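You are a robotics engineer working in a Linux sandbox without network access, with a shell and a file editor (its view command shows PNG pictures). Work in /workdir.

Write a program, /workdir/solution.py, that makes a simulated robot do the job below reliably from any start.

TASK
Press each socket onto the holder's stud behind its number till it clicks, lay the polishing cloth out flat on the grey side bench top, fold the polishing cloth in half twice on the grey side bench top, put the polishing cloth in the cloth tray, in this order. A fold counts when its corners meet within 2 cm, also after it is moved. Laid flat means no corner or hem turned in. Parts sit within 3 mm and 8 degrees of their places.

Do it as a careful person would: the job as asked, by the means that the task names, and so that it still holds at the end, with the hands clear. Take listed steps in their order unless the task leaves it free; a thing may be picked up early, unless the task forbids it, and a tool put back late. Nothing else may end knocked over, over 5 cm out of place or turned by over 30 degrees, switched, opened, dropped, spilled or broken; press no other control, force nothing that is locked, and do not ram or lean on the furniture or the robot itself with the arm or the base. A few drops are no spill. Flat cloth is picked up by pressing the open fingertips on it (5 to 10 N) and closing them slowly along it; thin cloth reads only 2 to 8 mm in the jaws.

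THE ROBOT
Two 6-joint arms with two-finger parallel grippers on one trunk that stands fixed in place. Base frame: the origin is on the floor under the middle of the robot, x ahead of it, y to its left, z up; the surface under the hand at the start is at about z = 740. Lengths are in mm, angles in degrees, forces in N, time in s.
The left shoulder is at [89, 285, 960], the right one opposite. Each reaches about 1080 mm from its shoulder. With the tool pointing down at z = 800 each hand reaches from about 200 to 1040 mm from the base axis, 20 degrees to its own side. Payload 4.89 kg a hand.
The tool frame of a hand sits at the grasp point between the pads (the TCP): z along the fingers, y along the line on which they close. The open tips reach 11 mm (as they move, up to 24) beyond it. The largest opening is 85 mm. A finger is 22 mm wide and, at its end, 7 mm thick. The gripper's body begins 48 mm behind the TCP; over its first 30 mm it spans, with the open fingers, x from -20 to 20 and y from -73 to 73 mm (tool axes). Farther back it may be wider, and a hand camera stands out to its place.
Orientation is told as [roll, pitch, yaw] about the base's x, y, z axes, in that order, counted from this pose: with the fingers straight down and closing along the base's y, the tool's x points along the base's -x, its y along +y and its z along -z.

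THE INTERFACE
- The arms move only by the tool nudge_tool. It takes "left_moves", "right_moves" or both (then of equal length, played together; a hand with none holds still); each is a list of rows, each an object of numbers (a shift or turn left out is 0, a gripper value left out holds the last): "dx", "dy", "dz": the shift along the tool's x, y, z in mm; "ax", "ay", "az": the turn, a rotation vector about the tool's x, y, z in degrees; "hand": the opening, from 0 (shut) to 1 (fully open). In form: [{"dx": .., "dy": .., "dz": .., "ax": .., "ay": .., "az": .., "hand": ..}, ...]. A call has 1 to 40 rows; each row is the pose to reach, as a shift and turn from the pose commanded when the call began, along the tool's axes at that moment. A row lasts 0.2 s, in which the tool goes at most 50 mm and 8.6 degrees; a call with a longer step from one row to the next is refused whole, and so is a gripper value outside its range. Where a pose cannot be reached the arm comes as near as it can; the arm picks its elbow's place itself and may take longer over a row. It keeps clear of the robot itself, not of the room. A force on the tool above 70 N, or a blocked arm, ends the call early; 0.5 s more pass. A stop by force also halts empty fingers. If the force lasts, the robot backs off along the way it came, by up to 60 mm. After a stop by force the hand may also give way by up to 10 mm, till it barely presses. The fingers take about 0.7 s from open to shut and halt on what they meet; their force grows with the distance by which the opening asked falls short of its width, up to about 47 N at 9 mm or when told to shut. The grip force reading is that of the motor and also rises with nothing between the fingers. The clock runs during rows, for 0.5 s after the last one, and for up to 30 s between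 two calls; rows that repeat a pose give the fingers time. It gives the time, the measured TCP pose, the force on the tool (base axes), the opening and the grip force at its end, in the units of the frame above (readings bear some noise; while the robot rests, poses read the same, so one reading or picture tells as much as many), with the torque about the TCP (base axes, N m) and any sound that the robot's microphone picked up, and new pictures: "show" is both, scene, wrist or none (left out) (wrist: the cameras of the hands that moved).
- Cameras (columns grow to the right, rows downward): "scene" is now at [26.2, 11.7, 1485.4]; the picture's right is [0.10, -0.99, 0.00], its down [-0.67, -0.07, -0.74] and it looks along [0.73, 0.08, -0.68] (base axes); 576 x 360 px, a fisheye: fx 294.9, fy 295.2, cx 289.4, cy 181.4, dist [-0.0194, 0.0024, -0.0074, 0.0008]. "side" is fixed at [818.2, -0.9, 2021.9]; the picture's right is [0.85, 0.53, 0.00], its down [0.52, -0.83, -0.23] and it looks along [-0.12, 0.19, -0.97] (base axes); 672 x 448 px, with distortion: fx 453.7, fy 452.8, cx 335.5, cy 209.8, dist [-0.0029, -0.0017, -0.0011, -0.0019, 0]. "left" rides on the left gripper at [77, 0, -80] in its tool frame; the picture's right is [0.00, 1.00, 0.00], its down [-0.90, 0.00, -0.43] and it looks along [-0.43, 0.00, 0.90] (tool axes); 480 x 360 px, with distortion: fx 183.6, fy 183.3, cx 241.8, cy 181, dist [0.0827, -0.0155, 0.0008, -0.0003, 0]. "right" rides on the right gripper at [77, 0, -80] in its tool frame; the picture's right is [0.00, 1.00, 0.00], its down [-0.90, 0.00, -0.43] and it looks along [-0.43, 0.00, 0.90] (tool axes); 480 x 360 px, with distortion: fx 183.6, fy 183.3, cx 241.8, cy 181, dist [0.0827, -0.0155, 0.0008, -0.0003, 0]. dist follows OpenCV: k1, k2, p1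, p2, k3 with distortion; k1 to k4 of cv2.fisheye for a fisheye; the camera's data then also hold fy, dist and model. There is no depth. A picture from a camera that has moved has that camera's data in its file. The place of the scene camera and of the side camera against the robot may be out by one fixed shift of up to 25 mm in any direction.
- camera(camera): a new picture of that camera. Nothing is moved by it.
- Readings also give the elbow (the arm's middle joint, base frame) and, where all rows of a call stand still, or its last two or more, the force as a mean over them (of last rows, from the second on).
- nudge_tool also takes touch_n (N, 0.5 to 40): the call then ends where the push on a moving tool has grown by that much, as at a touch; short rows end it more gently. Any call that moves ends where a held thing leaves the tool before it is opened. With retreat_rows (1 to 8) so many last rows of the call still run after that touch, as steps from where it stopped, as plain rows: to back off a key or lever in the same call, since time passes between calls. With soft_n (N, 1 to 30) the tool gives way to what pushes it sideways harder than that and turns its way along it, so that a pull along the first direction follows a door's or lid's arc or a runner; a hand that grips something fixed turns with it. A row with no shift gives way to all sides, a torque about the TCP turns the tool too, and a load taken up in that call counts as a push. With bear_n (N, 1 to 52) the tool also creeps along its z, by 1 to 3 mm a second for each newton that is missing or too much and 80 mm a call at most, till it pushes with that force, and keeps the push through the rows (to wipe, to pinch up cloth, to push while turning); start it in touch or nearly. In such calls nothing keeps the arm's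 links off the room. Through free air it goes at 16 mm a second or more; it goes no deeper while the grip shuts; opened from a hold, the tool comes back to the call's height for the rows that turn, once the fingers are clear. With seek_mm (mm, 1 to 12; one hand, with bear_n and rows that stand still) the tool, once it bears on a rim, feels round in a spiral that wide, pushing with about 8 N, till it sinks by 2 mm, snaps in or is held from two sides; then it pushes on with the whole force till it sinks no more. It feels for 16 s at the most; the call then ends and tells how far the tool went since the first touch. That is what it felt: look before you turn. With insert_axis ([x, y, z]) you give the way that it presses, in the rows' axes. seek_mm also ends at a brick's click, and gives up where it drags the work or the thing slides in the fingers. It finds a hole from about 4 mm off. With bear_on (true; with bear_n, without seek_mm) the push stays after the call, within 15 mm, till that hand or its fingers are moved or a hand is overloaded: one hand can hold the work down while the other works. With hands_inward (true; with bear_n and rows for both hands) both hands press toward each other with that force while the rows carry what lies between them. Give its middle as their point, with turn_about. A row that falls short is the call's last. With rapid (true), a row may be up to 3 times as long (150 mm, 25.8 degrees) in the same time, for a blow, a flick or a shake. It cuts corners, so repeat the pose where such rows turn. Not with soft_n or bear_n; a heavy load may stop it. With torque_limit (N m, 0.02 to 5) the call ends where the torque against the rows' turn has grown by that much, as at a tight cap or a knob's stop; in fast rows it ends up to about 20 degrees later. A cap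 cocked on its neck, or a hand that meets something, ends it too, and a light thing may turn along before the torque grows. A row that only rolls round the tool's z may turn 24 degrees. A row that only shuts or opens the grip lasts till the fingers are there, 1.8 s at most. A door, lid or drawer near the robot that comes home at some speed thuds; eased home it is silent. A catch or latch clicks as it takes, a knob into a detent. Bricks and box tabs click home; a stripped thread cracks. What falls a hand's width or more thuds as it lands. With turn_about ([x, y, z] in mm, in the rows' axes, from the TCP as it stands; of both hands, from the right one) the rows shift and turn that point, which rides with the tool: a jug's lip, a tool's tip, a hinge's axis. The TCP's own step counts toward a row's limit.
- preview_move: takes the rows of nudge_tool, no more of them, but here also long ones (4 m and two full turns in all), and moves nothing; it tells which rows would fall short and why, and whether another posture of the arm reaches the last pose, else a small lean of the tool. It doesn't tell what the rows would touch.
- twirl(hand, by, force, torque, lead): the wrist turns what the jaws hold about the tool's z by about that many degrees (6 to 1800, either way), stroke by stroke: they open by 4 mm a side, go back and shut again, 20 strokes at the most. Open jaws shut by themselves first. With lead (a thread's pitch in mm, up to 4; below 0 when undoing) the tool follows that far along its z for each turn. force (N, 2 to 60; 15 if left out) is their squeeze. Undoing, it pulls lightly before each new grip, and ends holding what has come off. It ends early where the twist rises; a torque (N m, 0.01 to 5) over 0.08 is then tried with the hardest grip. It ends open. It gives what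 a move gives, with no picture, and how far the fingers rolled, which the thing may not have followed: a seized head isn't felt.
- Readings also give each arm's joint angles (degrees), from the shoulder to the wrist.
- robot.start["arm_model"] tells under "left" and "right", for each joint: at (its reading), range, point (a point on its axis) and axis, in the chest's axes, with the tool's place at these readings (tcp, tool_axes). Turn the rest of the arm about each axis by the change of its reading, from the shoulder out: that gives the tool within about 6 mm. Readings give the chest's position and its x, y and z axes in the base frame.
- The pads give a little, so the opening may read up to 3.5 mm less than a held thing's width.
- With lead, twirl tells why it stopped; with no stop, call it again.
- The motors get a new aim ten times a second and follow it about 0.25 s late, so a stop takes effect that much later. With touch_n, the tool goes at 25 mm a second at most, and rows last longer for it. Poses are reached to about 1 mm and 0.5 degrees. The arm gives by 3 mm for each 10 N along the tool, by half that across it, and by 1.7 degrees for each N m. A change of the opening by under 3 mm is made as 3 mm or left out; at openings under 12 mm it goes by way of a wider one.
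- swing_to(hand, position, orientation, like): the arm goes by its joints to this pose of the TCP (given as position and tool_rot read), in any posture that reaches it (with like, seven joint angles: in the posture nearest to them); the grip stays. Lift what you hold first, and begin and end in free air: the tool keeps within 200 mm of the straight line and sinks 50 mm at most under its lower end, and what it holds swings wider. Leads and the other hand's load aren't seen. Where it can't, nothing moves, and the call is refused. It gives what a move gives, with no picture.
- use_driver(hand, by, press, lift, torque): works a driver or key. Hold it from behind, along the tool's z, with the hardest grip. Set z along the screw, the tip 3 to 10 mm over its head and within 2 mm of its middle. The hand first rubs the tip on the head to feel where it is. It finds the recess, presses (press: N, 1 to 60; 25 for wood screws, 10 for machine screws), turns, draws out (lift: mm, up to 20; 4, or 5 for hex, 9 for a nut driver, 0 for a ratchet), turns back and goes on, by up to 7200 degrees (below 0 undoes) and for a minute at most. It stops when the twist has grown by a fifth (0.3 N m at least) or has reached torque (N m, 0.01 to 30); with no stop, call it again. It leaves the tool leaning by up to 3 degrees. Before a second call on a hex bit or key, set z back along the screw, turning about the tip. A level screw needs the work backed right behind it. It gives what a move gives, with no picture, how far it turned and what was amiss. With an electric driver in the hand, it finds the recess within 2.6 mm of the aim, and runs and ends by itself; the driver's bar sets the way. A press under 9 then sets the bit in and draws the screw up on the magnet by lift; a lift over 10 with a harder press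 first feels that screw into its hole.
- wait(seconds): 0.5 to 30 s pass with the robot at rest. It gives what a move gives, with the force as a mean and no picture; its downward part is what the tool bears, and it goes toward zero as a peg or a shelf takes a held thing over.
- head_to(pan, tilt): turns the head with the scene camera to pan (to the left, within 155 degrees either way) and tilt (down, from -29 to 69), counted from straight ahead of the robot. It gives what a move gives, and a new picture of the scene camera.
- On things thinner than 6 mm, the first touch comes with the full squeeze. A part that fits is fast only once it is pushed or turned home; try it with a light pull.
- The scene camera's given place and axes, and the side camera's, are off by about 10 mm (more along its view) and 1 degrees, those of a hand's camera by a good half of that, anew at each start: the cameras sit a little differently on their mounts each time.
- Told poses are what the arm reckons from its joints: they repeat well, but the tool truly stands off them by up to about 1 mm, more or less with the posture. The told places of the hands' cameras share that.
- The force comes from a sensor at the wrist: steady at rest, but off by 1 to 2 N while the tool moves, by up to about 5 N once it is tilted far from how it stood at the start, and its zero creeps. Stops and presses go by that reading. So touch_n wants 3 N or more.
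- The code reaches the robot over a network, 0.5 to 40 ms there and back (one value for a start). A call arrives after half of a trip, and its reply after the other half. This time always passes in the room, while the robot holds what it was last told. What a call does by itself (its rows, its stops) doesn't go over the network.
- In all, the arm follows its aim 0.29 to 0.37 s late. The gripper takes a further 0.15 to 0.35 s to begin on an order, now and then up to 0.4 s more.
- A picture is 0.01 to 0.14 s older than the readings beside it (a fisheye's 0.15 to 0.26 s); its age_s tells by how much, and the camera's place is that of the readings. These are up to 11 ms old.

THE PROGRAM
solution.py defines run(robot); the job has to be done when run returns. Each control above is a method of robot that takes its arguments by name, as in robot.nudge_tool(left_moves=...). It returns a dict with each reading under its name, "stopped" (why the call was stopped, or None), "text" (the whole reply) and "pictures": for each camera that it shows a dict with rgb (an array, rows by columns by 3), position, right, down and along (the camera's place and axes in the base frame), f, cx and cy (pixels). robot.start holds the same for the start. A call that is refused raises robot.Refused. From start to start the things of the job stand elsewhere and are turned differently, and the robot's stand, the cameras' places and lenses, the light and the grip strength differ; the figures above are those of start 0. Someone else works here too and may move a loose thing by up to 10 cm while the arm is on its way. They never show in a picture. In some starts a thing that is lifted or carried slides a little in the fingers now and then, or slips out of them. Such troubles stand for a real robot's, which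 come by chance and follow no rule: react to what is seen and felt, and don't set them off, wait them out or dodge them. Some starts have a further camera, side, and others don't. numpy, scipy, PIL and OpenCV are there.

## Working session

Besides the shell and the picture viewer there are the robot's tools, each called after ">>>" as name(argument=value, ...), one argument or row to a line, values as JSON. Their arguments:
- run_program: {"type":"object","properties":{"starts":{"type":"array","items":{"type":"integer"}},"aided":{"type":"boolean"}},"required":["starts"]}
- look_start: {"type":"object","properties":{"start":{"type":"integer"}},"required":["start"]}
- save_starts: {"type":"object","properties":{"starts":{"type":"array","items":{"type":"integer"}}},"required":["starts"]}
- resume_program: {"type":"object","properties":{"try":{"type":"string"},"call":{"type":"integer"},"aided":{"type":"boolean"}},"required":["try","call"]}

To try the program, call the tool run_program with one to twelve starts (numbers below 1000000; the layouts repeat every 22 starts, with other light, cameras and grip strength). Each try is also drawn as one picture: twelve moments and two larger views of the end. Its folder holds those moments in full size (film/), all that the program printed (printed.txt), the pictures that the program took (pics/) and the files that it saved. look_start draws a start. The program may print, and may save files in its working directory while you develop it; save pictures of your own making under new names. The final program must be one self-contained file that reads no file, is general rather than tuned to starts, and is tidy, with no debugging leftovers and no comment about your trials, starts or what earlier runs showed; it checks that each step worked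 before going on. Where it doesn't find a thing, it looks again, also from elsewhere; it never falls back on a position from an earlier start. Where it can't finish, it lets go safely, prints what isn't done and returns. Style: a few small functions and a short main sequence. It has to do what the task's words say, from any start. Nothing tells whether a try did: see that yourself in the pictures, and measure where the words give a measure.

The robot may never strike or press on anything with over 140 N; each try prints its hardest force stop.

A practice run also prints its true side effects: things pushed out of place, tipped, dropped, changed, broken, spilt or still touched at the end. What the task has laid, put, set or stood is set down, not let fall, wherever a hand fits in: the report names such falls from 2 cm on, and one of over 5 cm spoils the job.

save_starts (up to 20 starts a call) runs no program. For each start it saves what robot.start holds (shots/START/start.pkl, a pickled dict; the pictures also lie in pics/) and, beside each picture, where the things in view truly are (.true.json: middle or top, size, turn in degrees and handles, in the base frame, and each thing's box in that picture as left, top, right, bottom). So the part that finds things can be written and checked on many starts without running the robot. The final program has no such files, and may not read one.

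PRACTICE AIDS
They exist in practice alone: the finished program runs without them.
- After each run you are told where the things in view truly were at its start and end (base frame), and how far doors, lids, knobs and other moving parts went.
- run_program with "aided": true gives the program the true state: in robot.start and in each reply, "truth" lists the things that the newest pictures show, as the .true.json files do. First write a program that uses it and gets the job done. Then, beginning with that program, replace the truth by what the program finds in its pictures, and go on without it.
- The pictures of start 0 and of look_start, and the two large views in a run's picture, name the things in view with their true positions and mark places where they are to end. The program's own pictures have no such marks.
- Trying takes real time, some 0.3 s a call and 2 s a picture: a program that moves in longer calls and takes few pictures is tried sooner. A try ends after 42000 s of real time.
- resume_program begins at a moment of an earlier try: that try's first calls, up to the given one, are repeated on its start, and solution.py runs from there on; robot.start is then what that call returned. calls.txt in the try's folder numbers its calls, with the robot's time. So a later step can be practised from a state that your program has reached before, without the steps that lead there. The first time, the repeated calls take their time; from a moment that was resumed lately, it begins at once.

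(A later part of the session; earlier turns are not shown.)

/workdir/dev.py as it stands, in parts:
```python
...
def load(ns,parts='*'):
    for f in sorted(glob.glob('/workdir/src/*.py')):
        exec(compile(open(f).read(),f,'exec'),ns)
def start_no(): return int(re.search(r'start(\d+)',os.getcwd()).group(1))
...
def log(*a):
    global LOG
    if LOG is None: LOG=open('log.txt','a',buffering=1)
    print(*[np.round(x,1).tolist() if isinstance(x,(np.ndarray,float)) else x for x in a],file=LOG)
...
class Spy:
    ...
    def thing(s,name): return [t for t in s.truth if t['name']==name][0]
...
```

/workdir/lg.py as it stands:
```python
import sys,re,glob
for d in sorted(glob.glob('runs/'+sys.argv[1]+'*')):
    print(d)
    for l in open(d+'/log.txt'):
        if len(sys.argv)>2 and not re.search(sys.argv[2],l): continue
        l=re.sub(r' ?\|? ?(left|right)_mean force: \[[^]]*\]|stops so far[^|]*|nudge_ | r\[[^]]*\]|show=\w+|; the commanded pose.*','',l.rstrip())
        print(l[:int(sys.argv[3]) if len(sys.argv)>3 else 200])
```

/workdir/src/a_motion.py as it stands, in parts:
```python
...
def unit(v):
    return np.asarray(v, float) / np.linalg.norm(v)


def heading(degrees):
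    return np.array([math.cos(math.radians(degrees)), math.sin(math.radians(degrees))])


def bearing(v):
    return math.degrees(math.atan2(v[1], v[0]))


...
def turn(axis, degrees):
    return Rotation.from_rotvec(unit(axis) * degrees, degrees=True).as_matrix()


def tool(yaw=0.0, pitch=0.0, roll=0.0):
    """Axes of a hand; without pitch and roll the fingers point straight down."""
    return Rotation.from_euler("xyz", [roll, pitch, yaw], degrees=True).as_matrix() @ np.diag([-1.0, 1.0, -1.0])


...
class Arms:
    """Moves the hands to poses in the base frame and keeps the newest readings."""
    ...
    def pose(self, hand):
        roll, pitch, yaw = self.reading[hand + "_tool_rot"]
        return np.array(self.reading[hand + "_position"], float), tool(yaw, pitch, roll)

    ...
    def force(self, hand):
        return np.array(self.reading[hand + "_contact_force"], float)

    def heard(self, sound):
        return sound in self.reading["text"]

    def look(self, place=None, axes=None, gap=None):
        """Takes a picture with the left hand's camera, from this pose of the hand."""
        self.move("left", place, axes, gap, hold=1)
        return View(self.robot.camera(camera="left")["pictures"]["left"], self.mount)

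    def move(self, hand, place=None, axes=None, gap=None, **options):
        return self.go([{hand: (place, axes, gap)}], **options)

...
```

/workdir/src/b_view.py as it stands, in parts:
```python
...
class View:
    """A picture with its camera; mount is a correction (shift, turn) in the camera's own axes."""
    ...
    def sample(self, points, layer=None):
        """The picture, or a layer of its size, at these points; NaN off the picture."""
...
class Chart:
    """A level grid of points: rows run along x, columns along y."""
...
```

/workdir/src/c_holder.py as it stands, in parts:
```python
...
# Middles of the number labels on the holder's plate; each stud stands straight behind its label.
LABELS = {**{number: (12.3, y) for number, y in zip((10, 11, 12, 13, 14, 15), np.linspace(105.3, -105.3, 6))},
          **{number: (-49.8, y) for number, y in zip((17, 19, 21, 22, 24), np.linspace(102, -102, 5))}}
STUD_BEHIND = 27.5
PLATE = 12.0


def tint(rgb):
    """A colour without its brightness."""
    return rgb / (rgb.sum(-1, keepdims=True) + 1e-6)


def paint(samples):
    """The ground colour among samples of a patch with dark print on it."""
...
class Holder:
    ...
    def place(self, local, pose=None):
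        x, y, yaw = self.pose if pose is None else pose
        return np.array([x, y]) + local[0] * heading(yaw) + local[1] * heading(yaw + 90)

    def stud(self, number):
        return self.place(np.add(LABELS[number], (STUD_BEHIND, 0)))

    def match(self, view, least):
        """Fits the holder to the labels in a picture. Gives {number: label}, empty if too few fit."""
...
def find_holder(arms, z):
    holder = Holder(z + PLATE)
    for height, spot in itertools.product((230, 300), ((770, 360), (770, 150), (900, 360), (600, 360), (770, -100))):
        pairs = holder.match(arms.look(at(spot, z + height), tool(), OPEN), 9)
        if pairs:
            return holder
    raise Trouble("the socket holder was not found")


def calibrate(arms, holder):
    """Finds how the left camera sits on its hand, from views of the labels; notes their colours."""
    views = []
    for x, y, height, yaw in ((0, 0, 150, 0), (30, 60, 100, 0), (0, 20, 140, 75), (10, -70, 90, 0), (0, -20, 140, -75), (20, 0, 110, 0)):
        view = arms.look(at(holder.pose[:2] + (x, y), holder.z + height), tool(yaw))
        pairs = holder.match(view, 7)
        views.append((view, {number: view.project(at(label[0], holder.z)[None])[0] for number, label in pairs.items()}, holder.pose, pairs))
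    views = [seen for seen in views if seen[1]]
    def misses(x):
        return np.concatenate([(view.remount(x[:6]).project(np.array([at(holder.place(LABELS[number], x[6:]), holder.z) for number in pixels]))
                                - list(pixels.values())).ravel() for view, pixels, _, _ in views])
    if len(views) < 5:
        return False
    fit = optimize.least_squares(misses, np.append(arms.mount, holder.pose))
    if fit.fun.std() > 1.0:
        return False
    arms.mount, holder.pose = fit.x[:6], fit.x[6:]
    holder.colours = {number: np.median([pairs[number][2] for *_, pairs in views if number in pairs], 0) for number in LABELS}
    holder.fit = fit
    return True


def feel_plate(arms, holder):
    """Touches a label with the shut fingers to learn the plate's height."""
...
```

```bash
cd /workdir && python3 lg.py 010 '^(cal|z|\{)' 330; python3 lg.py 010_start2 'nudge|holder' 190 | sed -n '14,75p'
```

```text
runs/010_start0
z 752.6
cal True [4.8, 1.8, 5.2, -0.1, -0.3, -0.1] [820.3, 374.5, -0.1] 0.186122202622395 {'name': 'socket holder', 'centre': [820.0, 375.0, 751.0], 'size': [252.0, 124.0, 22.0], 'yaw': -90.0, 'tilt': 0, 'foot_top_z': [740.0, 762.0]}
{10: array([218.02588 ,  82.776855,  72.18164 ], dtype=float32), 11: array([163.90625, 154.71875, 151.94629], dtype=float32), 12: array([221.75342, 179.16675,  71.89014], dtype=float32), 13: array([103.57568, 141.11719, 197.62451], dtype=float32), 14: array([140.97461, 205.1709 , 114.68408], dtype=float32), 15: array([255.     ,
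runs/010_start1
z 752.2
cal True [0.5, 3.0, 2.6, -0.3, 0.4, -0.3] [869.6, 425.9, 0.0] 0.17995848256885563 {'name': 'socket holder', 'centre': [870.0, 425.0, 751.0], 'size': [252.0, 124.0, 22.0], 'yaw': -90.0, 'tilt': 0, 'foot_top_z': [740.0, 762.0]}
{10: array([204.29297,  79.99609,  71.27246], dtype=float32), 11: array([155.04883, 151.88281, 151.48242], dtype=float32), 12: array([215.6748  , 181.58154 ,  74.859375], dtype=float32), 13: array([ 95.97266, 137.54321, 196.13818], dtype=float32), 14: array([135.5315 , 203.50952, 117.85156], dtype=float32), 15: array([254.97949,
runs/010_start2
z 753.2
cal True [1.9, 2.5, -0.4, -0.5, 0.3, 0.0] [821.0, 423.7, 0.0] 0.24343241511727448 {'name': 'socket holder', 'centre': [820.0, 425.0, 751.0], 'size': [252.0, 124.0, 22.0], 'yaw': -90.0, 'tilt': 0, 'foot_top_z': [740.0, 762.0]}
{10: array([168.125   ,  67.99756 ,  63.304688], dtype=float32), 11: array([129.70264, 131.42383, 138.72852], dtype=float32), 12: array([175.6875 , 152.11914,  66.64453], dtype=float32), 13: array([ 75.23706 , 111.398926, 169.33203 ], dtype=float32), 14: array([102.76196, 165.19849,  98.82764], dtype=float32), 15: array([238.093
runs/010_start3
z 752.2
cal True [-6.1, 3.7, 8.7, -0.1, 0.2, -0.1] [820.1, 324.6, -0.1] 0.2525757800853108 {'name': 'socket holder', 'centre': [820.0, 325.0, 751.0], 'size': [252.0, 124.0, 22.0], 'yaw': -90.0, 'tilt': 0, 'foot_top_z': [740.0, 762.0]}
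{10: array([174.89844 ,  68.6875  ,  58.442383], dtype=float32), 11: array([143.65186, 140.47266, 135.71191], dtype=float32), 12: array([217.43555, 180.42749,  64.81055], dtype=float32), 13: array([ 94.796875, 135.05273 , 186.68457 ], dtype=float32), 14: array([129.75342, 194.32227, 107.63721], dtype=float32), 15: array([240.654
#18 look t=30.5 (2s) L[670.5,388.9,899.1] F[0.8,-0.1,0.1] g0.0/34
#20 look t=32.0 (1s) L[670.3,508.9,899.5] F[-0.1,-0.6,0.1] g0.0/35
#22 look t=33.3 (1s) L[710.6,448.7,899.9] F[-0.1,0.2,0.3] g0.0/35
#24 look t=34.7 (1s) L[697.0,499.2,834.6] F[0.1,-0.3,0.3] g33.9/0
#26 look t=36.0 (1s) L[620.4,498.7,824.1] F[0.4,0.1,0.2] g33.9/0
#28  t=37.4 (1s) L[620.3,499.0,781.5] F[0.3,-0.3,0.5] g33.9/0
#29  t=38.9 (2s) L[620.3,499.0,781.3] F[0.0,-0.6,0.4] g22.0/48
#30  t=40.0 (1s) L[620.3,499.2,837.5] F[0.1,0.0,-0.7] g22.0/47
#31 look t=42.1 (2s) L[860.5,528.8,837.5] F[-0.2,0.2,-0.3] g22.0/48
holder 8 [821.3, 423.5, -0.0]
#33  t=43.6 (1s) L[861.4,529.3,806.7] F[0.0,-0.3,-0.1] g22.0/48
#34  t=45.7 (2s) L[861.6,529.0,797.7] F[-1.6,-0.7,6.3] g22.0/48 bear_n=8
#35  t=47.8 (3s) L[861.8,528.7,790.7] F[-5.7,-2.0,28.7] g22.0/48 bear_n=30
#36  t=49.9 (4s) L[861.3,528.6,786.7] F[-14.1,-3.1,47.4] g22.0/48 bear_n=50  heard: snap
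#37  t=52.3 (3s) L[861.4,528.6,786.6] F[0.2,-0.4,0.3] g30.4/0
#38  t=53.6 (1s) L[861.4,529.6,813.9] F[0.1,-0.3,0.1] g30.4/0
#39 look t=55.1 (1s) L[756.9,474.3,835.2] F[-0.1,-0.3,0.1] g34.3/0
#41 look t=56.5 (1s) L[679.9,474.6,826.0] F[0.7,-0.1,0.0] g34.3/0
#43  t=57.8 (1s) L[680.1,474.3,782.8] F[0.2,-0.3,0.5] g34.3/0
#44  t=59.3 (2s) L[680.1,474.3,782.7] F[-0.1,-0.6,0.4] g21.7/48
#45  t=60.4 (1s) L[679.7,474.3,838.8] F[0.0,-0.5,-0.9] g21.7/48
#46 look t=62.3 (2s) L[860.9,486.2,838.3] F[-0.2,-0.2,-0.4] g21.7/48
holder 10 [821.0, 423.6, 0.0]
#48  t=63.9 (2s) L[861.0,486.3,806.2] F[-0.3,-0.4,-0.1] g21.7/48
#49  t=66.0 (3s) L[861.1,486.3,799.1] F[-2.1,-0.8,8.1] g21.7/48 bear_n=8
#50  t=68.1 (3s) L[861.0,486.6,791.2] F[-5.0,-1.3,26.5] g21.7/48 bear_n=30 heard: snap
#51  t=70.2 (4s) L[861.3,486.8,786.5] F[-12.0,-2.2,49.2] g21.7/47 bear_n=50 
#52  t=72.4 (3s) L[861.4,486.8,786.4] F[0.0,-0.1,0.4] g30.4/0
#53  t=73.7 (1s) L[860.3,486.5,813.5] F[-0.1,-0.6,-0.1] g30.4/0
#54 look t=75.6 (1s) L[696.9,353.5,834.7] F[0.1,0.1,0.0] g34.3/0
#56 look t=76.9 (1s) L[620.0,354.2,825.4] F[0.4,-0.2,0.0] g34.3/0
#58  t=78.3 (1s) L[618.9,354.0,782.0] F[-0.1,-0.3,0.6] g34.3/0
#59  t=79.8 (2s) L[619.8,354.1,781.9] F[0.4,0.1,0.2] g21.7/48
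#60  t=80.9 (1s) L[619.7,354.1,837.7] F[0.1,0.2,-0.7] g21.7/48
#61 look t=83.0 (2s) L[861.2,444.6,837.5] F[-0.1,-0.2,-0.5] g21.7/47
holder 11 [821.1, 423.8, -0.0]
#63  t=84.6 (2s) L[861.1,444.7,806.2] F[-0.2,-0.1,-0.1] g21.7/48
#64  t=86.7 (3s) L[861.4,444.9,798.5] F[-2.7,-0.8,7.7] g21.7/48 bear_n=8
#65  t=88.8 (4s) L[861.2,444.7,790.6] F[-9.1,-1.5,28.2] g21.7/48 bear_n=30 heard: snap
#66  t=90.9 (5s) L[863.0,444.8,776.6] F[-8.6,-0.9,49.5] g21.7/47 bear_n=50 
#67  t=93.1 (4s) L[862.9,444.8,776.6] F[0.1,-0.4,0.2] g30.4/0
#68  t=94.4 (1s) L[859.3,444.9,813.5] F[-0.1,-0.4,-0.5] g30.8/0
#69 look t=95.9 (1s) L[757.3,378.0,834.6] F[0.1,-0.1,0.2] g33.6/0
#71 look t=97.2 (1s) L[680.3,377.7,824.9] F[0.5,-0.6,-0.6] g33.6/0
#73  t=98.6 (1s) L[680.1,377.8,781.9] F[0.0,-0.3,0.4] g33.6/0
#74  t=99.9 (2s) L[680.1,377.9,782.0] F[0.0,-0.1,0.5] g22.0/48
#75  t=101.0 (1s) L[680.1,377.7,837.2] F[0.1,-0.4,-1.2] g22.0/48
#76 look t=102.9 (2s) L[860.5,402.3,837.2] F[-0.2,0.0,-0.4] g22.0/48
holder 11 [821.2, 424.0, 0.0]
#78  t=104.5 (2s) L[861.3,402.6,806.0] F[-0.1,-0.3,-0.4] g22.0/48
#79  t=106.6 (4s) L[861.7,402.5,797.7] F[1.0,-0.2,6.7] g22.0/48 bear_n=8
#80  t=108.7 (4s) L[863.4,402.6,793.3] F[-2.3,-1.9,28.2] g22.0/48 bear_n=30
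#81  t=110.8 (5s) L[863.8,402.7,776.8] F[-9.1,-0.6,47.6] g21.7/48 bear_n=50 
#82  t=113.0 (4s) L[863.7,402.8,776.7] F[0.1,-0.5,0.4] g30.4/0
#83  t=114.3 (1s) L[859.3,402.7,813.4] F[0.2,-0.3,-0.1] g30.4/0
#84 look t=116.9 (2s) L[765.8,544.8,832.5] F[0.0,0.0,-0.5] g34.3/0 the left forearm leant on something, up to 23 N | | stopped in row 6 (left hand): the arm was blocked (forearm on something
#86 look t=118.1 (1s) L[740.8,552.6,830.5] F[0.0,0.0,0.6] g34.3/0 the left forearm leant on something, up to 18 N | | stopped in row 3 (left hand): the arm was blocked
#88  t=119.3 (1s) L[727.2,551.8,820.3] F[0.0,0.5,0.4] g34.3/0 the left forearm leant on something, up to 58 N | hardest press of base, trunk or arm so far: 42 N | | stopped in row 4 (left ha
#89  t=120.8 (1s) L[728.0,552.0,820.5] F[0.1,-0.5,0.2] g0.0/39 the left forearm leant on something, up to 22 N | hardest press of base, trunk or arm so far: 42 N | 
#90  t=121.7 (1s) L[718.9,551.3,822.6] F[0.2,0.2,-0.4] g0.0/38 the left forearm leant on something, up to 49 N | hardest press of base, trunk or arm so far: 42 N | | stopped in row 2 (left h
#91 look t=123.8 (2s) L[860.4,362.5,837.5] F[-0.5,-0.2,0.0] g0.0/39 the left forearm leant on something, up to 16 N | hardest press of base, trunk or arm so far: 42 N | 
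holder 10 [821.3, 425.2, 0.2]
```

```bash
cd /workdir && python3 - <<'E'
import pickle,numpy as np
s=pickle.load(open('shots/2/start.pkl','rb'))
m=s['arm_model']['left']
for k,v in m.items(): print(k,v)
E
for s in 0 1 2 3; do echo $s; grep -E 'leant|blocked' runs/010_start$s/log.txt | sed -E 's/ r\[[^]]*\] F\[[^]]*\]//; s/nudge_ //' | cut -c1-170 | awk 'NR==1||NR==4||NR==12'; done; grep -h 'forearm on' runs/010_start2/log.txt | head -1 | cut -c100-700; ls runs/010_start2/film
```

```text
at [-24.47, -9.19, 0.01, 109.47, 100.35, 89.99, -24.51]
range [[-170.0, 170.0], [-95.0, 112.0], [0.0, 0.0], [2.0, 164.0], [-66.0, 273.0], [-170.0, 170.0], [-175.0, 175.0]]
point [[60.0, 420.0, 0.0], [117.2, 294.4, 0.0], [117.2, 294.4, 0.0], [1.1, 385.5, 419.5], [352.2, 545.3, 349.6], [404.8, 429.7, 349.6], [495.9, 471.2, 249.7]]
axis [[0.0, 0.0, -1.0], [-0.4143, 0.9101, 0.0], [0.0, 0.0, 0.0], [-0.4143, 0.9101, 0.0], [0.4143, -0.9101, 0.0], [0.9101, 0.4143, 0.0011], [-0.0011, -0.0003, 1.0]]
slides [False, False, False, False, False, False, False]
tcp [496.1, 471.2, 107.6]
tool_axes [[-1.0, 0.0006, -0.0011], [0.0006, 1.0, 0.0003], [0.0011, 0.0003, -1.0]]
0
#28  t=38.8 (1s) L[620.7,448.1,782.1] g34.1/0 the left forearm leant on something, up to 6 N
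#80 look t=110.3 (1s) L[772.4,484.1,834.7] g34.5/0 the left forearm leant on something, up to 21 N | stops so far: 4, the hardest at 114 N | stopped in row 6 (left hand):
#155  t=203.3 (1s) L[682.1,486.0,826.7] g0.0/30 the left forearm leant on something, up to 15 N | hardest press of base, trunk or arm so far: 36 N | stops so far: 14, the
1
#63 look t=92.7 (1s) L[819.2,556.4,835.2] g33.6/0 the left forearm leant on something, up to 32 N | stops so far: 1 | stopped in row 5 (left hand): the arm was blocked (f
#68  t=96.0 (1s) L[804.1,554.7,829.2] g0.0/39 the left forearm leant on something, up to 13 N | stops so far: 3
2
#84 look t=116.9 (2s) L[765.8,544.8,832.5] g34.3/0 the left forearm leant on something, up to 23 N | stops so far: 1 | stopped in row 6 (left hand): the arm was blocked (
#89  t=120.8 (1s) L[728.0,552.0,820.5] g0.0/39 the left forearm leant on something, up to 22 N | hardest press of base, trunk or arm so far: 42 N | stops so far: 3
3
#28  t=37.5 (1s) L[620.7,398.4,800.1] g34.0/0 the left forearm leant on something, up to 19 N | stops so far: 1 | stopped in row 3 (left hand): the arm was blocked; the c
#80  t=110.5 (1s) L[769.2,426.8,828.4] g33.5/0 the left forearm leant on something, up to 43 N | hardest press of base, trunk or arm so far: 42 N | stops so far: 4 | stop
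 leant on something, up to 23 N | stops so far: 1 | stopped in row 6 (left hand): the arm was blocked (forearm on something outside); the commanded pose is now the measured one
00_0s.png
01_22s.png
02_40s.png
03_58s.png
04_76s.png
05_93s.png
06_111s.png
07_132s.png
08_157s.png
09_186s.png
10_220s.png
11_257s.png
```

View /workdir/runs/010_start2/film.png

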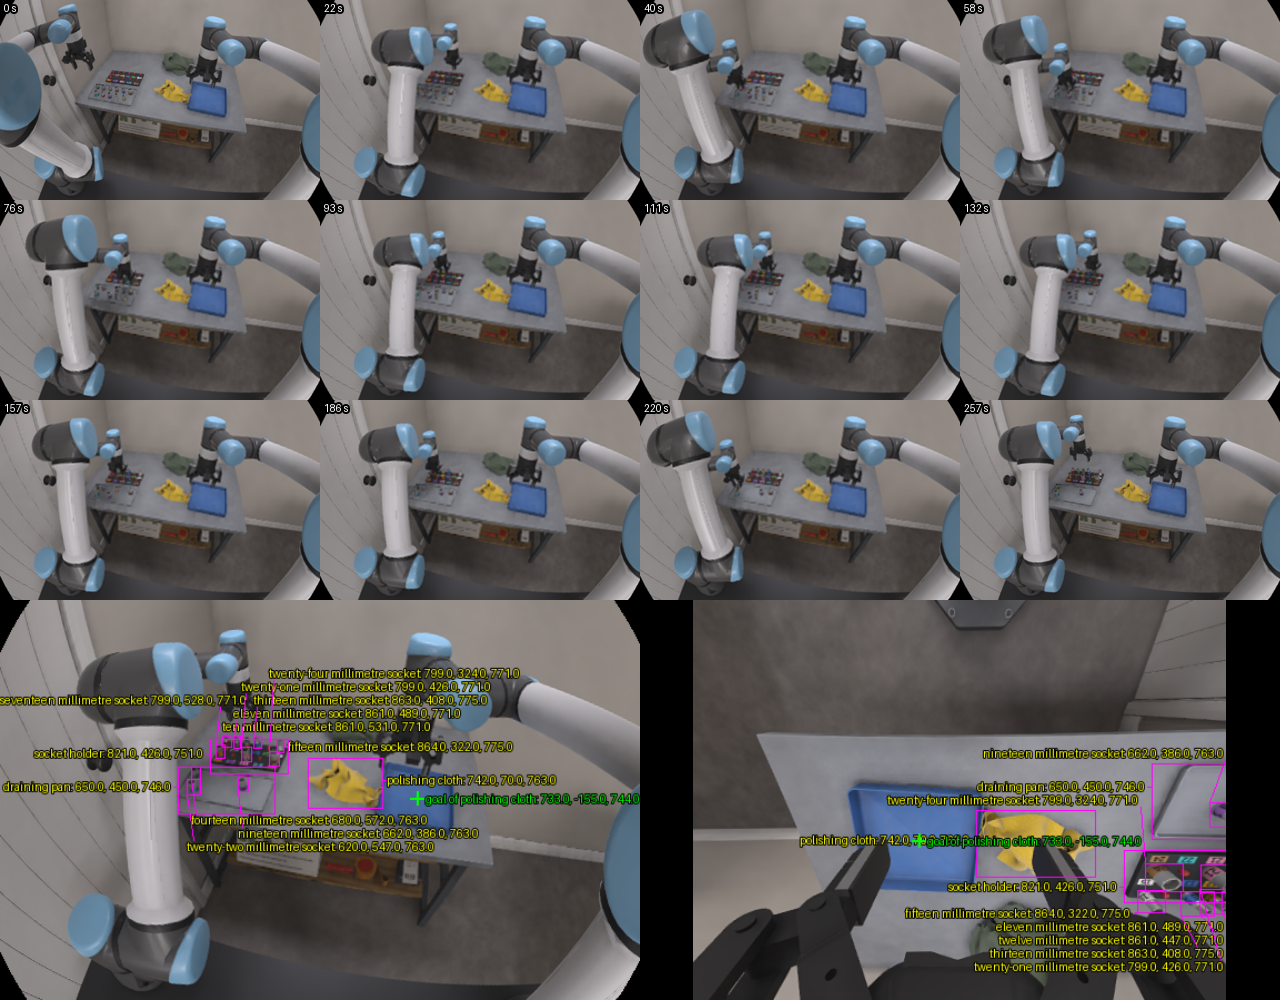

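```bash
cd /workdir && f(){ grep -E "$2" runs/010_start$1/log.txt | sed -E 's/ r\[[^]]*\]//; s/nudge_ //; s/show=wrist//; s/\([0-9]+s\) //; s/stops so far[^|]*\|//; s/hardest press[^|]*\|//; s/; the commanded pose[^|]*//; s/left_mean force[^|]*//' | cut -c1-$3; }; echo 0; f 0 'bear_n|touch_n|passed its|left the' 175 | head -24; echo 1; f 1 'bear_n' 260 | head -6; echo 3; f 3 'touch_n' 130 | head -8; echo 2;  grep -n -B4 -A3 'left the tool' runs/010_start2/log.txt | sed -E 's/ r\[[^]]*\]//; s/nudge_ //;s/hardest press[^|]*\|//;s/stops so far[^|]*\|//'| cut -c1-170
```

```text
0
#4 feel_plate t=9.7 L[768.2,371.9,776.0] F[-0.7,0.7,1.1] g0.0/38 touch_n=4 stopped in row 13 (left hand): the force on the tool changed by as much as was asked
#34  t=48.1 L[860.7,479.5,795.8] F[1.0,-0.4,-3.1] g22.0/47 touch_n=6 stopped in row 8 (left hand): the force on the tool changed by as much as was asked
#35  t=50.5 L[861.5,479.5,786.4] F[-12.4,-2.7,49.2] g22.0/47 bear_n=50  heard: snap
#48  t=65.9 L[861.2,437.8,798.5] F[0.0,-0.7,1.0] g21.6/48 touch_n=6 stopped in row 8 (left hand): the force on the tool changed by as much as was asked
#49  t=69.0 L[861.8,437.6,776.3] F[-2.6,-0.2,-5.8] g21.6/47 bear_n=50  heard: snap |  stopped in row 9 (left hand): the force on the tool passed its limit at 114 N (the readin
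#62  t=84.5 L[860.2,395.8,797.0] F[0.0,-0.3,1.1] g21.6/47 touch_n=6  stopped in row 8 (left hand): the force on the tool changed by as much as was asked
#63  t=87.1 L[860.5,395.7,776.1] F[-4.6,-0.3,4.6] g21.6/47 bear_n=50  heard: snap |  stopped in row 9 (left hand): the force on the tool passed its limit at 70 N (the readings
#76  t=102.4 L[858.8,353.6,797.2] F[1.3,0.1,-0.5] g22.0/47 touch_n=6  stopped in row 9 (left hand): the force on the tool changed by as much as was asked
#77  t=104.7 L[860.5,353.3,776.5] F[-3.8,-0.1,3.9] g21.6/47 bear_n=50   stopped in row 9 (left hand): the force on the tool passed its limit at 70 N (the readings are from aft
#90  t=122.3 L[858.1,311.8,786.6] F[0.3,0.2,1.5] g0.0/38 touch_n=6   stopped in row 14 (left hand): the force on the tool changed by as much as was asked
#91  t=124.8 L[858.1,311.7,786.7] F[-14.6,1.5,49.7] g0.0/37 bear_n=50   stops so far: 7, the hardest at 114 N
#104  t=141.8 L[858.9,268.9,797.9] F[-0.5,0.2,0.5] g22.0/47 touch_n=6   stopped in row 8 (left hand): the force on the tool changed by as much as was asked
#105  t=144.5 L[858.9,268.9,776.2] F[-3.0,0.1,4.3] g21.2/46 bear_n=50  heard: snap |   stopped in row 9 (left hand): the force on the tool passed its limit at 70 N (the readin
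#118  t=159.3 L[796.7,476.3,796.4] F[0.3,0.5,0.8] g23.7/46 touch_n=6   stopped in row 8 (left hand): the force on the tool changed by as much as was asked
#119  t=161.7 L[796.9,475.5,776.0] F[-6.9,-0.4,2.5] g23.7/46 bear_n=50  heard: snap |   stopped in row 9 (left hand): the force on the tool passed its limit at 70 N (the readi
#132  t=176.4 L[793.8,424.6,797.2] F[0.0,0.0,0.1] g25.6/47 touch_n=6   stopped in row 8 (left hand): the force on the tool changed by as much as was asked
#133  t=178.9 L[794.4,424.6,786.4] F[-10.7,-0.7,47.7] g25.6/46 bear_n=50  heard: snap |  stops so far: 9, the hardest at 114 N
#146  t=193.9 L[794.3,373.6,797.6] F[0.0,1.1,0.7] g28.3/47 touch_n=6   stopped in row 8 (left hand): the force on the tool changed by as much as was asked
#147  t=196.2 L[793.4,372.9,775.8] F[-4.7,0.4,5.7] g28.3/46 bear_n=50  heard: snap |   stopped in row 9 (left hand): the force on the tool passed its limit at 70 N (the readin
#148  t=196.7 L[793.8,373.3,774.5] F[-2.5,0.5,4.6] g38.4/1   stopped in row 1 (left hand): the force on the tool passed its limit at 70 N (the readings are from after the stop
#160  t=210.8 L[791.5,322.9,786.4] F[-0.3,0.4,1.3] g0.0/30 touch_n=6   stopped in row 13 (left hand): the force on the tool changed by as much as was asked
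#161  t=213.3 L[791.6,322.9,786.3] F[-17.4,1.2,49.5] g0.0/37 bear_n=50   stops so far: 15, the hardest at 114 N
#174  t=228.4 L[792.5,271.2,797.0] F[0.9,0.4,-1.7] g31.6/47 touch_n=6   stopped in row 8 (left hand): the force on the tool changed by as much as was asked
#175  t=230.8 L[793.2,271.0,785.7] F[-12.8,2.4,47.5] g31.6/47 bear_n=50  heard: snap |  stops so far: 15, the hardest at 114 N
1
#34  t=48.5 L[910.0,530.4,786.3] F[-4.6,-0.5,2.3] g21.9/48 bear_n=50 seek_mm=4  the left tool went since the first touch: [0.1, -1.0, -11.4] | heard: snap | stopped in row 2 (left hand): it sank and bears again, or is held from two sides
#47  t=65.7 L[911.0,488.4,786.7] F[-4.8,-1.7,3.1] g21.6/48 bear_n=50 seek_mm=4  the left tool went since the first touch: [0.8, -0.7, -8.9] | heard: snap | stopped in row 2 (left hand): it sank and bears again, or is held from two sides
#60  t=88.3 L[912.9,445.1,788.4] F[-4.5,-0.7,2.3] g21.6/48 bear_n=50 seek_mm=4  the left tool went since the first touch: [2.6, -2.1, -8.4] | stopped in row 2 (left hand): it sank and bears again, or is held from two sides
#73  t=120.6 L[907.2,359.0,786.2] F[2.0,1.2,8.2] g0.0/39 bear_n=50 seek_mm=4  the left tool went since the first touch: [-1.6, -5.5, -0.1] |  stops so far: 4
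#86  t=144.4 L[907.6,320.5,775.5] F[-5.3,-0.3,4.1] g21.6/48 bear_n=50 seek_mm=4  the left tool went since the first touch: [-1.3, -0.5, -27.3] | heard: snap |   stopped in row 2 (left hand): it sank and bears again, or is held from two sides
#99  t=166.1 L[848.7,527.4,775.5] F[-5.1,-1.3,4.0] g23.7/48 bear_n=50 seek_mm=4  the left tool went since the first touch: [0.0, -0.5, -20.8] | heard: snap |   stopped in row 2 (left hand): it sank and bears again, or is held from two sides
3
#4 feel_plate t=9.6 L[764.5,329.0,775.6] F[0.1,0.2,1.0] g0.0/35 touch_n=4 stopped in row 14 (left hand): the force on the tool cha
#34  t=47.9 L[859.8,429.2,786.0] F[-8.8,-0.4,31.4] g0.0/34 touch_n=40  stops so far: 1
#47  t=66.2 L[859.9,387.7,789.1] F[-11.1,-0.3,34.6] g21.5/43 touch_n=40  heard: snap | stops so far: 1
#60  t=84.8 L[862.0,345.7,783.7] F[-0.6,0.9,24.1] g21.5/43 touch_n=40  stops so far: 1
#73  t=102.7 L[862.9,303.5,790.2] F[-1.4,-0.8,33.9] g22.0/43 touch_n=40  stops so far: 1
#86  t=120.5 L[859.6,261.0,786.0] F[-9.0,1.0,31.0] g0.0/33 touch_n=40   stops so far: 5
#99  t=139.0 L[860.9,219.8,786.6] F[-5.4,2.0,29.0] g22.0/43 touch_n=40  heard: snap |  stops so far: 5
#112  t=157.0 L[798.5,427.0,785.7] F[-6.1,-1.3,30.7] g23.5/42 touch_n=40  heard: snap |  stops so far: 5
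2
```

```bash
cd /workdir && sed -i 's/(12.3, y)/(12.0, y)/; s/np.linspace(105.3, -105.3, 6)/np.linspace(105, -105, 6)/; s/(-49.8, y)/(-50.0, y)/; s/STUD_BEHIND = 27.5/STUD_BEHIND = 28.0/' src/c_holder.py && cat > src/d_sockets.py <<'E'


# ---------------------------------------------------------------- seeing the sockets

TALL = 38.0
PAN_FLOOR = 4.0
CIRCLE = np.array([at(heading(angle), 0) for angle in range(0, 360, 10)])


def top_radius(number):
    return 0.59 * number + 2.0


def foot_radius(number):
    return max(top_radius(number), 11.0)


def rim_contrast(view, tops, number):
    """How clearly the bright rim of this socket's top shows around each of the given middles."""
    outer, inner = top_radius(number), 0.525 * number
    radii = np.array([inner - 1.6, (inner + outer) / 2, outer + 1.4])
    inside, wall, outside = np.moveaxis(view.sample(tops[:, None, None] + radii[:, None, None] * CIRCLE).min(-1), 1, 0)
    steps = [np.clip(np.nan_to_num((wall - other) / (wall + 10)), -0.1, 0.25) for other in (inside, outside)]
    return (np.minimum(*steps) + 0.5 * sum(steps)).mean(-1) / 2


def best_rim(view, top, number, within):
    """The place near top, at its height, where the socket's rim shows best, and how clearly."""
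    for half, cell in ((within, 0.7), (1.0, 0.15)):
        tops = Chart(top, half, top[2], cell).points.reshape(-1, 3)
        contrast = rim_contrast(view, tops, number)
        top = tops[contrast.argmax()]
    return top, contrast.max()


def band_colour(view, top, number):
    facing = bearing(view.place - top)
    return paint(view.sample(np.array([[at(top[:2] + heading(facing + angle) * foot_radius(number), top[2] - depth)
                                        for angle in range(-55, 56, 5)] for depth in range(24, 33)])))
E
cat > t5.py <<'E'
import dev,pickle,glob,re,numpy as np,cv2
dev.load(globals())
from numpy import array,float32
NAMES=dict(zip((10,11,12,13,14,15,17,19,21,22,24),'ten eleven twelve thirteen fourteen fifteen seventeen nineteen twenty-one twenty-two twenty-four'.split()))
np.set_printoptions(linewidth=200,suppress=True)
for s in (0,2):
    d=f'runs/010_start{s}'; L=open(d+'/log.txt').read()
    mount=np.array(eval(re.search(r'cal True (\[.*?\])',L).group(1))); col=eval(re.search(r'\n(\{10: .*)',L).group(1))
    P=[pickle.load(open(f'{d}/p{n:03d}_left.pkl','rb')) for n in (19,21,23)]
    T={t['name']:t for p in P for t in p['truth']}
    for n in NAMES:
        c=T[NAMES[n]+' millimetre socket']['centre']
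        v=View(P[0 if c[1]>T['draining pan']['centre'][1]-20 else 1],mount)
        R=[best_rim(v,at(c,782),m,4) for m in NAMES]; top=R[list(NAMES).index(n)][0]
        b=band_colour(v,top,n)
        print(n,np.round(top[:2]-c[:2],1),(100*np.array([r[1] for r in R])).astype(int),b.astype(int),(100*np.array([np.abs(tint(b)-tint(col[m])).sum() for m in NAMES])).astype(int))
E
python3 t5.py
```

```text
10 [0.8 0.8] [23 23 18  7  6  6  7  6  5  4  2] [112  47  45] [ 7 39 29 62 48 42 16 36 27 64 21]
11 [0.9 0.4] [17 20 20 17 10  5  5  4  3  2  1] [75 71 71] [47  1 35 23 23  2 37 15 12 23 19]
12 [ 0.4 -0.1] [10 17 19 18 15  8  6  5  4  4  3] [102  82  38] [29 30  3 55 31 32 14 43 27 46 12]
13 [ 0.9 -1.1] [10 13 19 22 22 20  7  6  4  4  5] [41 56 82] [70 26 60  1 41 24 61 26 34 16 44]
14 [1.1 0.8] [ 7  7 10 14 17 17  9  5  5  3  3] [56 82 48] [56 22 33 37  1 21 46 38 31 24 27]
15 [ 0.1 -0.9] [12 10  9 15 24 25 24  7  6  7  5] [100  90  88] [45  2 32 26 24  4 35 15  9 26 16]
17 [ 1.1 -0.4] [ 9  8  8  8  9 12 23 20  7  8  5] [92 60 41] [22 25 13 47 33 27 12 34 18 49  6]
19 [0.6 1.8] [13 16 12 10  8 10 13 21 17 10  5] [104  84 113] [47 10 44 22 33 10 44  6 13 23 28]
21 [0.9 1.2] [ 9  7  6  6  5  6  7 11 22 22 12] [115  79  89] [35 11 32 34 33 14 32 14  1 35 16]
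22 [0.8 1.4] [ 7  7  7  5  5  5  7  8 14 16 14] [ 55 104 106] [75 28 52 14 30 25 65 31 40  4 46]
24 [ 0.5 -0.8] [ 0  0  0  4  5  5  6  7  8 12 19] [82 62 47] [31 16 18 40 24 18 21 28 12 40  2]
10 [0.6 0.6] [24 24 20  8  6  6  8  6  5  4  2] [98 43 41] [ 4 42 30 65 51 41 16 40 29 67 24]
11 [1.5 0.1] [17 22 22 19 10  5  5  4  2  2  0] [59 60 65] [47  0 36 24 24  2 37 15 13 24 19]
12 [ 1.4 -0.8] [12 20 22 21 18  8  6  4  4  4  3] [88 76 37] [30 32  3 58 31 30 14 46 29 47 14]
13 [ 1.8 -1.5] [10 13 21 23 23 21  7  6  4  4  4] [36 51 79] [68 25 61  1 41 27 61 23 34 16 44]
14 [1.2 0.9] [ 8  7  9 14 18 18 10  5  4  3  3] [40 67 39] [57 25 34 41  1 24 47 41 35 27 28]
15 [ 0.8 -1.4] [12 10 10 15 24 25 24  6  6  7  5] [86 85 88] [45  1 34 27 24  0 35 15 11 26 17]
17 [ 2.2 -0.8] [10  8  7  8 10 12 24 21  7  7  6] [79 54 40] [20 26 14 49 35 25 12 36 19 51  8]
19 [1.1 1.2] [13 16 13 10  8  9 14 22 17 10  4] [ 88  74 105] [46 10 44 23 34 11 44  5 12 25 27]
21 [1.4 0.8] [ 7  6  8  7  7  6  6 11 23 24 13] [93 67 79] [34 12 32 35 33 11 31 16  0 37 15]
22 [0.8 1.2] [ 6  7  7  6  5  5  6  8 16 19 17] [43 88 91] [73 25 49 16 27 27 62 29 38  0 43]
24 [ 1.6 -1.1] [ 0  3  3  5  6  6  5  7  9 12 21] [69 55 44] [30 17 18 42 26 15 19 30 13 42  1]
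```

```bash
cd /workdir && cat >> src/d_sockets.py <<'E'


def standing_socket(view, holder, number):
    """The likeliest top of this socket in a picture as (score, place)."""
    z = holder.z - PLATE + PAN_FLOOR + TALL
    chart = Chart(view.place[:2], 1.1 * (view.place[2] - z), z, 0.7)
    grey = np.log(np.nan_to_num(view.sample(chart.points).min(-1)) + 20)
    radius = np.hypot(*np.mgrid[-30:31, -30:31]) * chart.cell
    wall = (top_radius(number) + 0.525 * number) / 2
    rings = [np.exp(-((radius - r) / 0.9) ** 2) for r in (wall, wall - 3, wall + 2.8)]
    response = cv2.filter2D(grey, -1, sum(weight * ring / ring.sum() for weight, ring in zip((2, -1, -1), rings)))
    peaks = np.argwhere(response == ndimage.maximum_filter(response, 9))
    tops = chart.points[tuple(peaks[np.argsort(-response[tuple(peaks.T)])[:300]].T)]
    found = [(0.0, None)]
    for top in tops[np.argsort(-rim_contrast(view, tops, number))[:12]]:
        top, contrast = best_rim(view, top, number, 1.5)
        if contrast > 0.11 and math.dist(top[:2], view.place[:2]) > 0.2 * (view.place[2] - z):
            stain = np.abs(tint(band_colour(view, top, number)) - tint(holder.colours[number])).sum()
            if stain < 0.2 and all(0.8 * best_rim(view, top, other, 1.5)[1] < contrast for other in LABELS):
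                found.append((contrast - 0.5 * stain, top))
    return max(found, key=lambda candidate: candidate[0])


def crossing(views, points):
    """Where the lines of sight from several views through their points meet."""
    squares = [np.eye(3) - np.outer(*[unit(point - view.place)] * 2) for view, point in zip(views, points)]
    return np.linalg.solve(sum(squares), sum(square @ point for square, point in zip(squares, points)))
E
python3 - <<'E'
s=open('/workdir/src/c_holder.py').read()
old=s[s.index("    for x, y, height, yaw in"):s.index("        pairs = holder.match(view, 7)")]
s=s.replace(old,'''    for x, y, height, axes in ((0, 0, 150, tool()), (0, 0, 140, tool(70)), (10, -70, 90, tool()), (0, -40, 140, tool(-70)),
                               (-60, -100, 80, LEANED), (40, -80, 70, LEANED), (-20, -40, 110, LEANED)):
        view = arms.look(at(holder.pose[:2] + (x, y), holder.z + height), axes)
''')
s=s.replace('''PLATE = 12.0
''','''PLATE = 12.0
STUD = 10.0
# The left hand closes along x and leans to the right, which keeps its forearm off the wall beside the bench.
LEANED = turn([1, 0, 0], 28) @ tool(-90)
''').replace("((770, 360), (770, 150), (900, 360), (600, 360), (770, -100))","((770, 280), (770, 100), (900, 280), (620, 250), (770, -100))")
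open('/workdir/src/c_holder.py','w').write(s)
E
cat > solution.py <<'E'
import sys; sys.path.insert(0,'/workdir')
import dev; dev.load(globals())
from dev import log
def raw(arms,d,**kw):
    R=arms.aim['left'][1]; arms.reading=arms.robot.nudge_tool(left_moves=[dict(zip(('dx','dy','dz'),map(float,R.T@d)))],**kw)
    arms.aim['left']=(arms.aim['left'][0]+d,R)
def run(robot):
    robot=dev.Spy(robot); arms=Arms(robot)
    holder=find_holder(arms,740); log('holder',holder.pose)
    feel_plate(arms,holder); log('z',holder.z)
    log('cal',calibrate(arms,holder),str(arms.mount.round(2).tolist()),holder.pose,str(holder.fit.fun.std()),robot.thing('socket holder'))
    log(holder.colours)
    mid=holder.pose[:2]+[-170,0]
    V=[arms.look(at(mid+d,holder.z+85),LEANED,40) for d in ((-50,-170),(50,-90),(-50,-10),(50,50))]
    S={n:max((standing_socket(v,holder,n) for v in V),key=lambda c:c[0]) for n in LABELS}
    for n in S: log('found',n,str(round(S[n][0],2)),S[n][1])
    offs=[(0,0),(0,0),(0,0),(1,0),(0,1),(0,-1),(-1.5,0),(0,1.5),(0,-2),(2.5,0),(0,0)]
    for k,n in enumerate(LABELS):
        top=S[n][1]
        if top is None: continue
        D=2*foot_radius(n); off=at(offs[(k+3*(dev.start_no()%4))%11],0)
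        grip=np.array([0,0,21-TALL])-LEANED[:,2]*11.5
        V=[arms.look(top+grip+d,LEANED,D+12) for d in ([-70,0,55],[0,0,55])]
        R=[best_rim(v,top,n,5) for v in V]; top=crossing(V,[r[0] for r in R]); log('top',n,top,str([round(r[1],2) for r in R]))
        arms.move('left',top+grip,step=20)
        arms.move('left',gap=0)
        inhand=top-arms.pose('left')[0]
        arms.move('left',top+grip+[0,0,62],step=30)
        view=arms.look(at(holder.place((-20,-110)),holder.z+80)); p=holder.match(view,3)
        here=arms.pose('left')[0]; t2,c=best_rim(view,here+inhand,n,4)
        log('holder',len(p),holder.pose,'inhand',inhand,t2-here,str(round(c,2)),'off',off); inhand=t2-here
        home=at(holder.stud(n),holder.z+TALL)-inhand+off
        arms.move('left',home+[0,0,48]); arms.move('left',home+[0,0,12],step=15,hold=1)
        prof=[]; snap=False
        for i in range(22):
            raw(arms,np.array([0,0,-1.5])); e=arms.pose('left')[0]-home; F=arms.force('left'); snap=arms.heard('snap')
            prof.append(f"{e[2]:.1f}:{F[2]:.0f}"+('*' if snap else '')+(f"({e[0]:.1f},{e[1]:.1f}|{F[0]:.0f},{F[1]:.0f})" if i%4==0 or snap or F[2]>34 else ''))
            if snap or F[2]>34: break
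        log('PROF',n,off[:2],' '.join(prof))
        raw(arms,np.array([0,0,arms.pose('left')[0][2]-arms.aim['left'][0][2]]))
        arms.move('left',gap=D+10,show='wrist')
        arms.move('left',home+[0,0,60],step=25)
    arms.look(at(holder.place((-20,-110)),holder.z+80),gap=85)
E
```

```text
(no output)
```

>>> run_program(
  starts=[3,2],
  aided=true,
)

```text
start 3: the program ran to its end; ended at 391 s after 366 calls; force stops 0; side effects: none; picture: runs/011_start3/film.png
truly, at the start (base frame, mm): ten millimetre socket middle [620.0, 399.0, 763.0], turned -90.0 degrees; eleven millimetre socket middle [680.0, 375.0, 763.0], turned -53.0 degrees; twelve millimetre socket middle [620.0, 253.0, 763.0], turned -16.0 degrees; thirteen millimetre socket middle [680.0, 278.0, 763.0], turned 21.0 degrees; fourteen millimetre socket middle [680.0, 472.0, 763.0], turned 58.0 degrees; fifteen millimetre socket middle [620.0, 302.0, 763.0], turned 95.0 degrees; seventeen millimetre socket middle [680.0, 326.0, 763.0], turned 132.0 degrees; nineteen millimetre socket middle [620.0, 350.0, 763.0], turned 169.0 degrees; twenty-one millimetre socket middle [680.0, 423.0, 763.0], turned -154.0 degrees; twenty-two millimetre socket middle [620.0, 447.0, 763.0], turned -117.0 degrees; twenty-four millimetre socket middle [680.0, 229.0, 763.0], turned -80.0 degrees; polishing cloth middle [750.0, -42.0, 760.0], its own corners [[759.0, 88.0, 741.0], [740.0, -32.0, 741.0], [692.0, -165.0, 741.0], [739.0, -146.0, 752.0]], 20% lying open; grey side bench top top [863.0, 45.0, 740.0], turned -90.0 degrees; cloth tray inside top [737.0, -315.0, 744.0], turned -102.0 degrees; draining pan middle [650.0, 350.0, 746.0], turned -90.0 degrees; cloth tray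 middle [737.0, -315.0, 757.0], turned -102.0 degrees
truly, at the end (base frame, mm): ten millimetre socket middle [869.0, 434.0, 779.0], turned -102.0 degrees; eleven millimetre socket middle [861.0, 390.0, 771.0], turned -53.0 degrees; twelve millimetre socket middle [861.0, 348.0, 771.0], turned -15.0 degrees; thirteen millimetre socket middle [861.0, 306.0, 771.0], turned 17.0 degrees; fourteen millimetre socket middle [861.0, 264.0, 771.0], turned 57.0 degrees; fifteen millimetre socket middle [861.0, 222.0, 771.0], turned 95.0 degrees; seventeen millimetre socket middle [800.0, 343.0, 774.0], turned 139.0 degrees; nineteen millimetre socket middle [799.0, 377.0, 771.0], turned 169.0 degrees; twenty-one millimetre socket middle [800.0, 301.0, 766.0], turned 180.0 degrees; twenty-two millimetre socket middle [794.0, 259.0, 773.0], turned 86.0 degrees; twenty-four millimetre socket middle [799.0, 213.0, 777.0], turned -73.0 degrees; polishing cloth middle [750.0, -42.0, 760.0], its own corners [[759.0, 88.0, 741.0], [740.0, -32.0, 741.0], [692.0, -165.0, 741.0], [739.0, -146.0, 752.0]], 20% lying open; grey side bench top top [863.0, 45.0, 740.0], turned -90.0 degrees; cloth tray inside top [737.0, -315.0, 744.0], turned -102.0 degrees; socket holder middle [821.0, 327.0, 751.0], turned -90.0 degrees; draining pan middle [650.0, 350.0, 746.0], turned -90.0 degrees

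start 2: the program crashed; ended at 29 s after 19 calls; force stops 0; side effects: none; picture: runs/011_start2/film.png
truly, at the start (base frame, mm): ten millimetre socket middle [620.0, 499.0, 763.0], turned -90.0 degrees; eleven millimetre socket middle [680.0, 475.0, 763.0], turned -53.0 degrees; twelve millimetre socket middle [620.0, 353.0, 763.0], turned -16.0 degrees; thirteen millimetre socket middle [680.0, 378.0, 763.0], turned 21.0 degrees; fourteen millimetre socket middle [680.0, 572.0, 763.0], turned 58.0 degrees; fifteen millimetre socket middle [620.0, 402.0, 763.0], turned 95.0 degrees; seventeen millimetre socket middle [680.0, 426.0, 763.0], turned 132.0 degrees; nineteen millimetre socket middle [620.0, 450.0, 763.0], turned 169.0 degrees; twenty-one millimetre socket middle [680.0, 523.0, 763.0], turned -154.0 degrees; twenty-two millimetre socket middle [620.0, 547.0, 763.0], turned -117.0 degrees; twenty-four millimetre socket middle [680.0, 329.0, 763.0], turned -80.0 degrees; polishing cloth middle [742.0, 70.0, 763.0], its own corners [[759.0, 188.0, 741.0], [739.0, 68.0, 741.0], [687.0, -33.0, 779.0], [702.0, 130.0, 750.0]], 20% lying open; grey side bench top top [863.0, 145.0, 740.0], turned -90.0 degrees; cloth tray inside top [733.0, -155.0, 744.0], turned -94.0 degrees; cloth tray middle [733.0, -155.0, 757.0], turned -94.0 degrees; draining pan middle [650.0, 450.0, 746.0], turned -90.0 degrees
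truly, at the end (base frame, mm): ten millimetre socket middle [620.0, 499.0, 763.0], turned -90.0 degrees; eleven millimetre socket middle [680.0, 475.0, 763.0], turned -53.0 degrees; twelve millimetre socket middle [620.0, 353.0, 763.0], turned -16.0 degrees; thirteen millimetre socket middle [680.0, 378.0, 763.0], turned 21.0 degrees; fourteen millimetre socket middle [680.0, 572.0, 763.0], turned 58.0 degrees; fifteen millimetre socket middle [620.0, 402.0, 763.0], turned 95.0 degrees; seventeen millimetre socket middle [680.0, 426.0, 763.0], turned 132.0 degrees; nineteen millimetre socket middle [620.0, 450.0, 763.0], turned 169.0 degrees; twenty-one millimetre socket middle [680.0, 523.0, 763.0], turned -154.0 degrees; twenty-two millimetre socket middle [620.0, 547.0, 763.0], turned -117.0 degrees; twenty-four millimetre socket middle [680.0, 329.0, 763.0], turned -80.0 degrees; polishing cloth middle [742.0, 70.0, 763.0], its own corners [[759.0, 188.0, 741.0], [739.0, 68.0, 741.0], [687.0, -33.0, 779.0], [702.0, 130.0, 750.0]], 20% lying open; grey side bench top top [863.0, 145.0, 740.0], turned -90.0 degrees; cloth tray inside top [733.0, -155.0, 744.0], turned -94.0 degrees; socket holder middle [820.0, 425.0, 751.0], turned -90.0 degrees; draining pan middle [650.0, 450.0, 746.0], turned -90.0 degrees
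Traceback (most recent call last):
  File "solution.py", line 11, in run
    log('cal',calibrate(arms,holder),str(arms.mount.round(2).tolist()),holder.pose,str(holder.fit.fun.std()),robot.thing('socket holder'))
                                                                                       ^^^^^^^^^^
AttributeError: 'Holder' object has no attribute 'fit'
```

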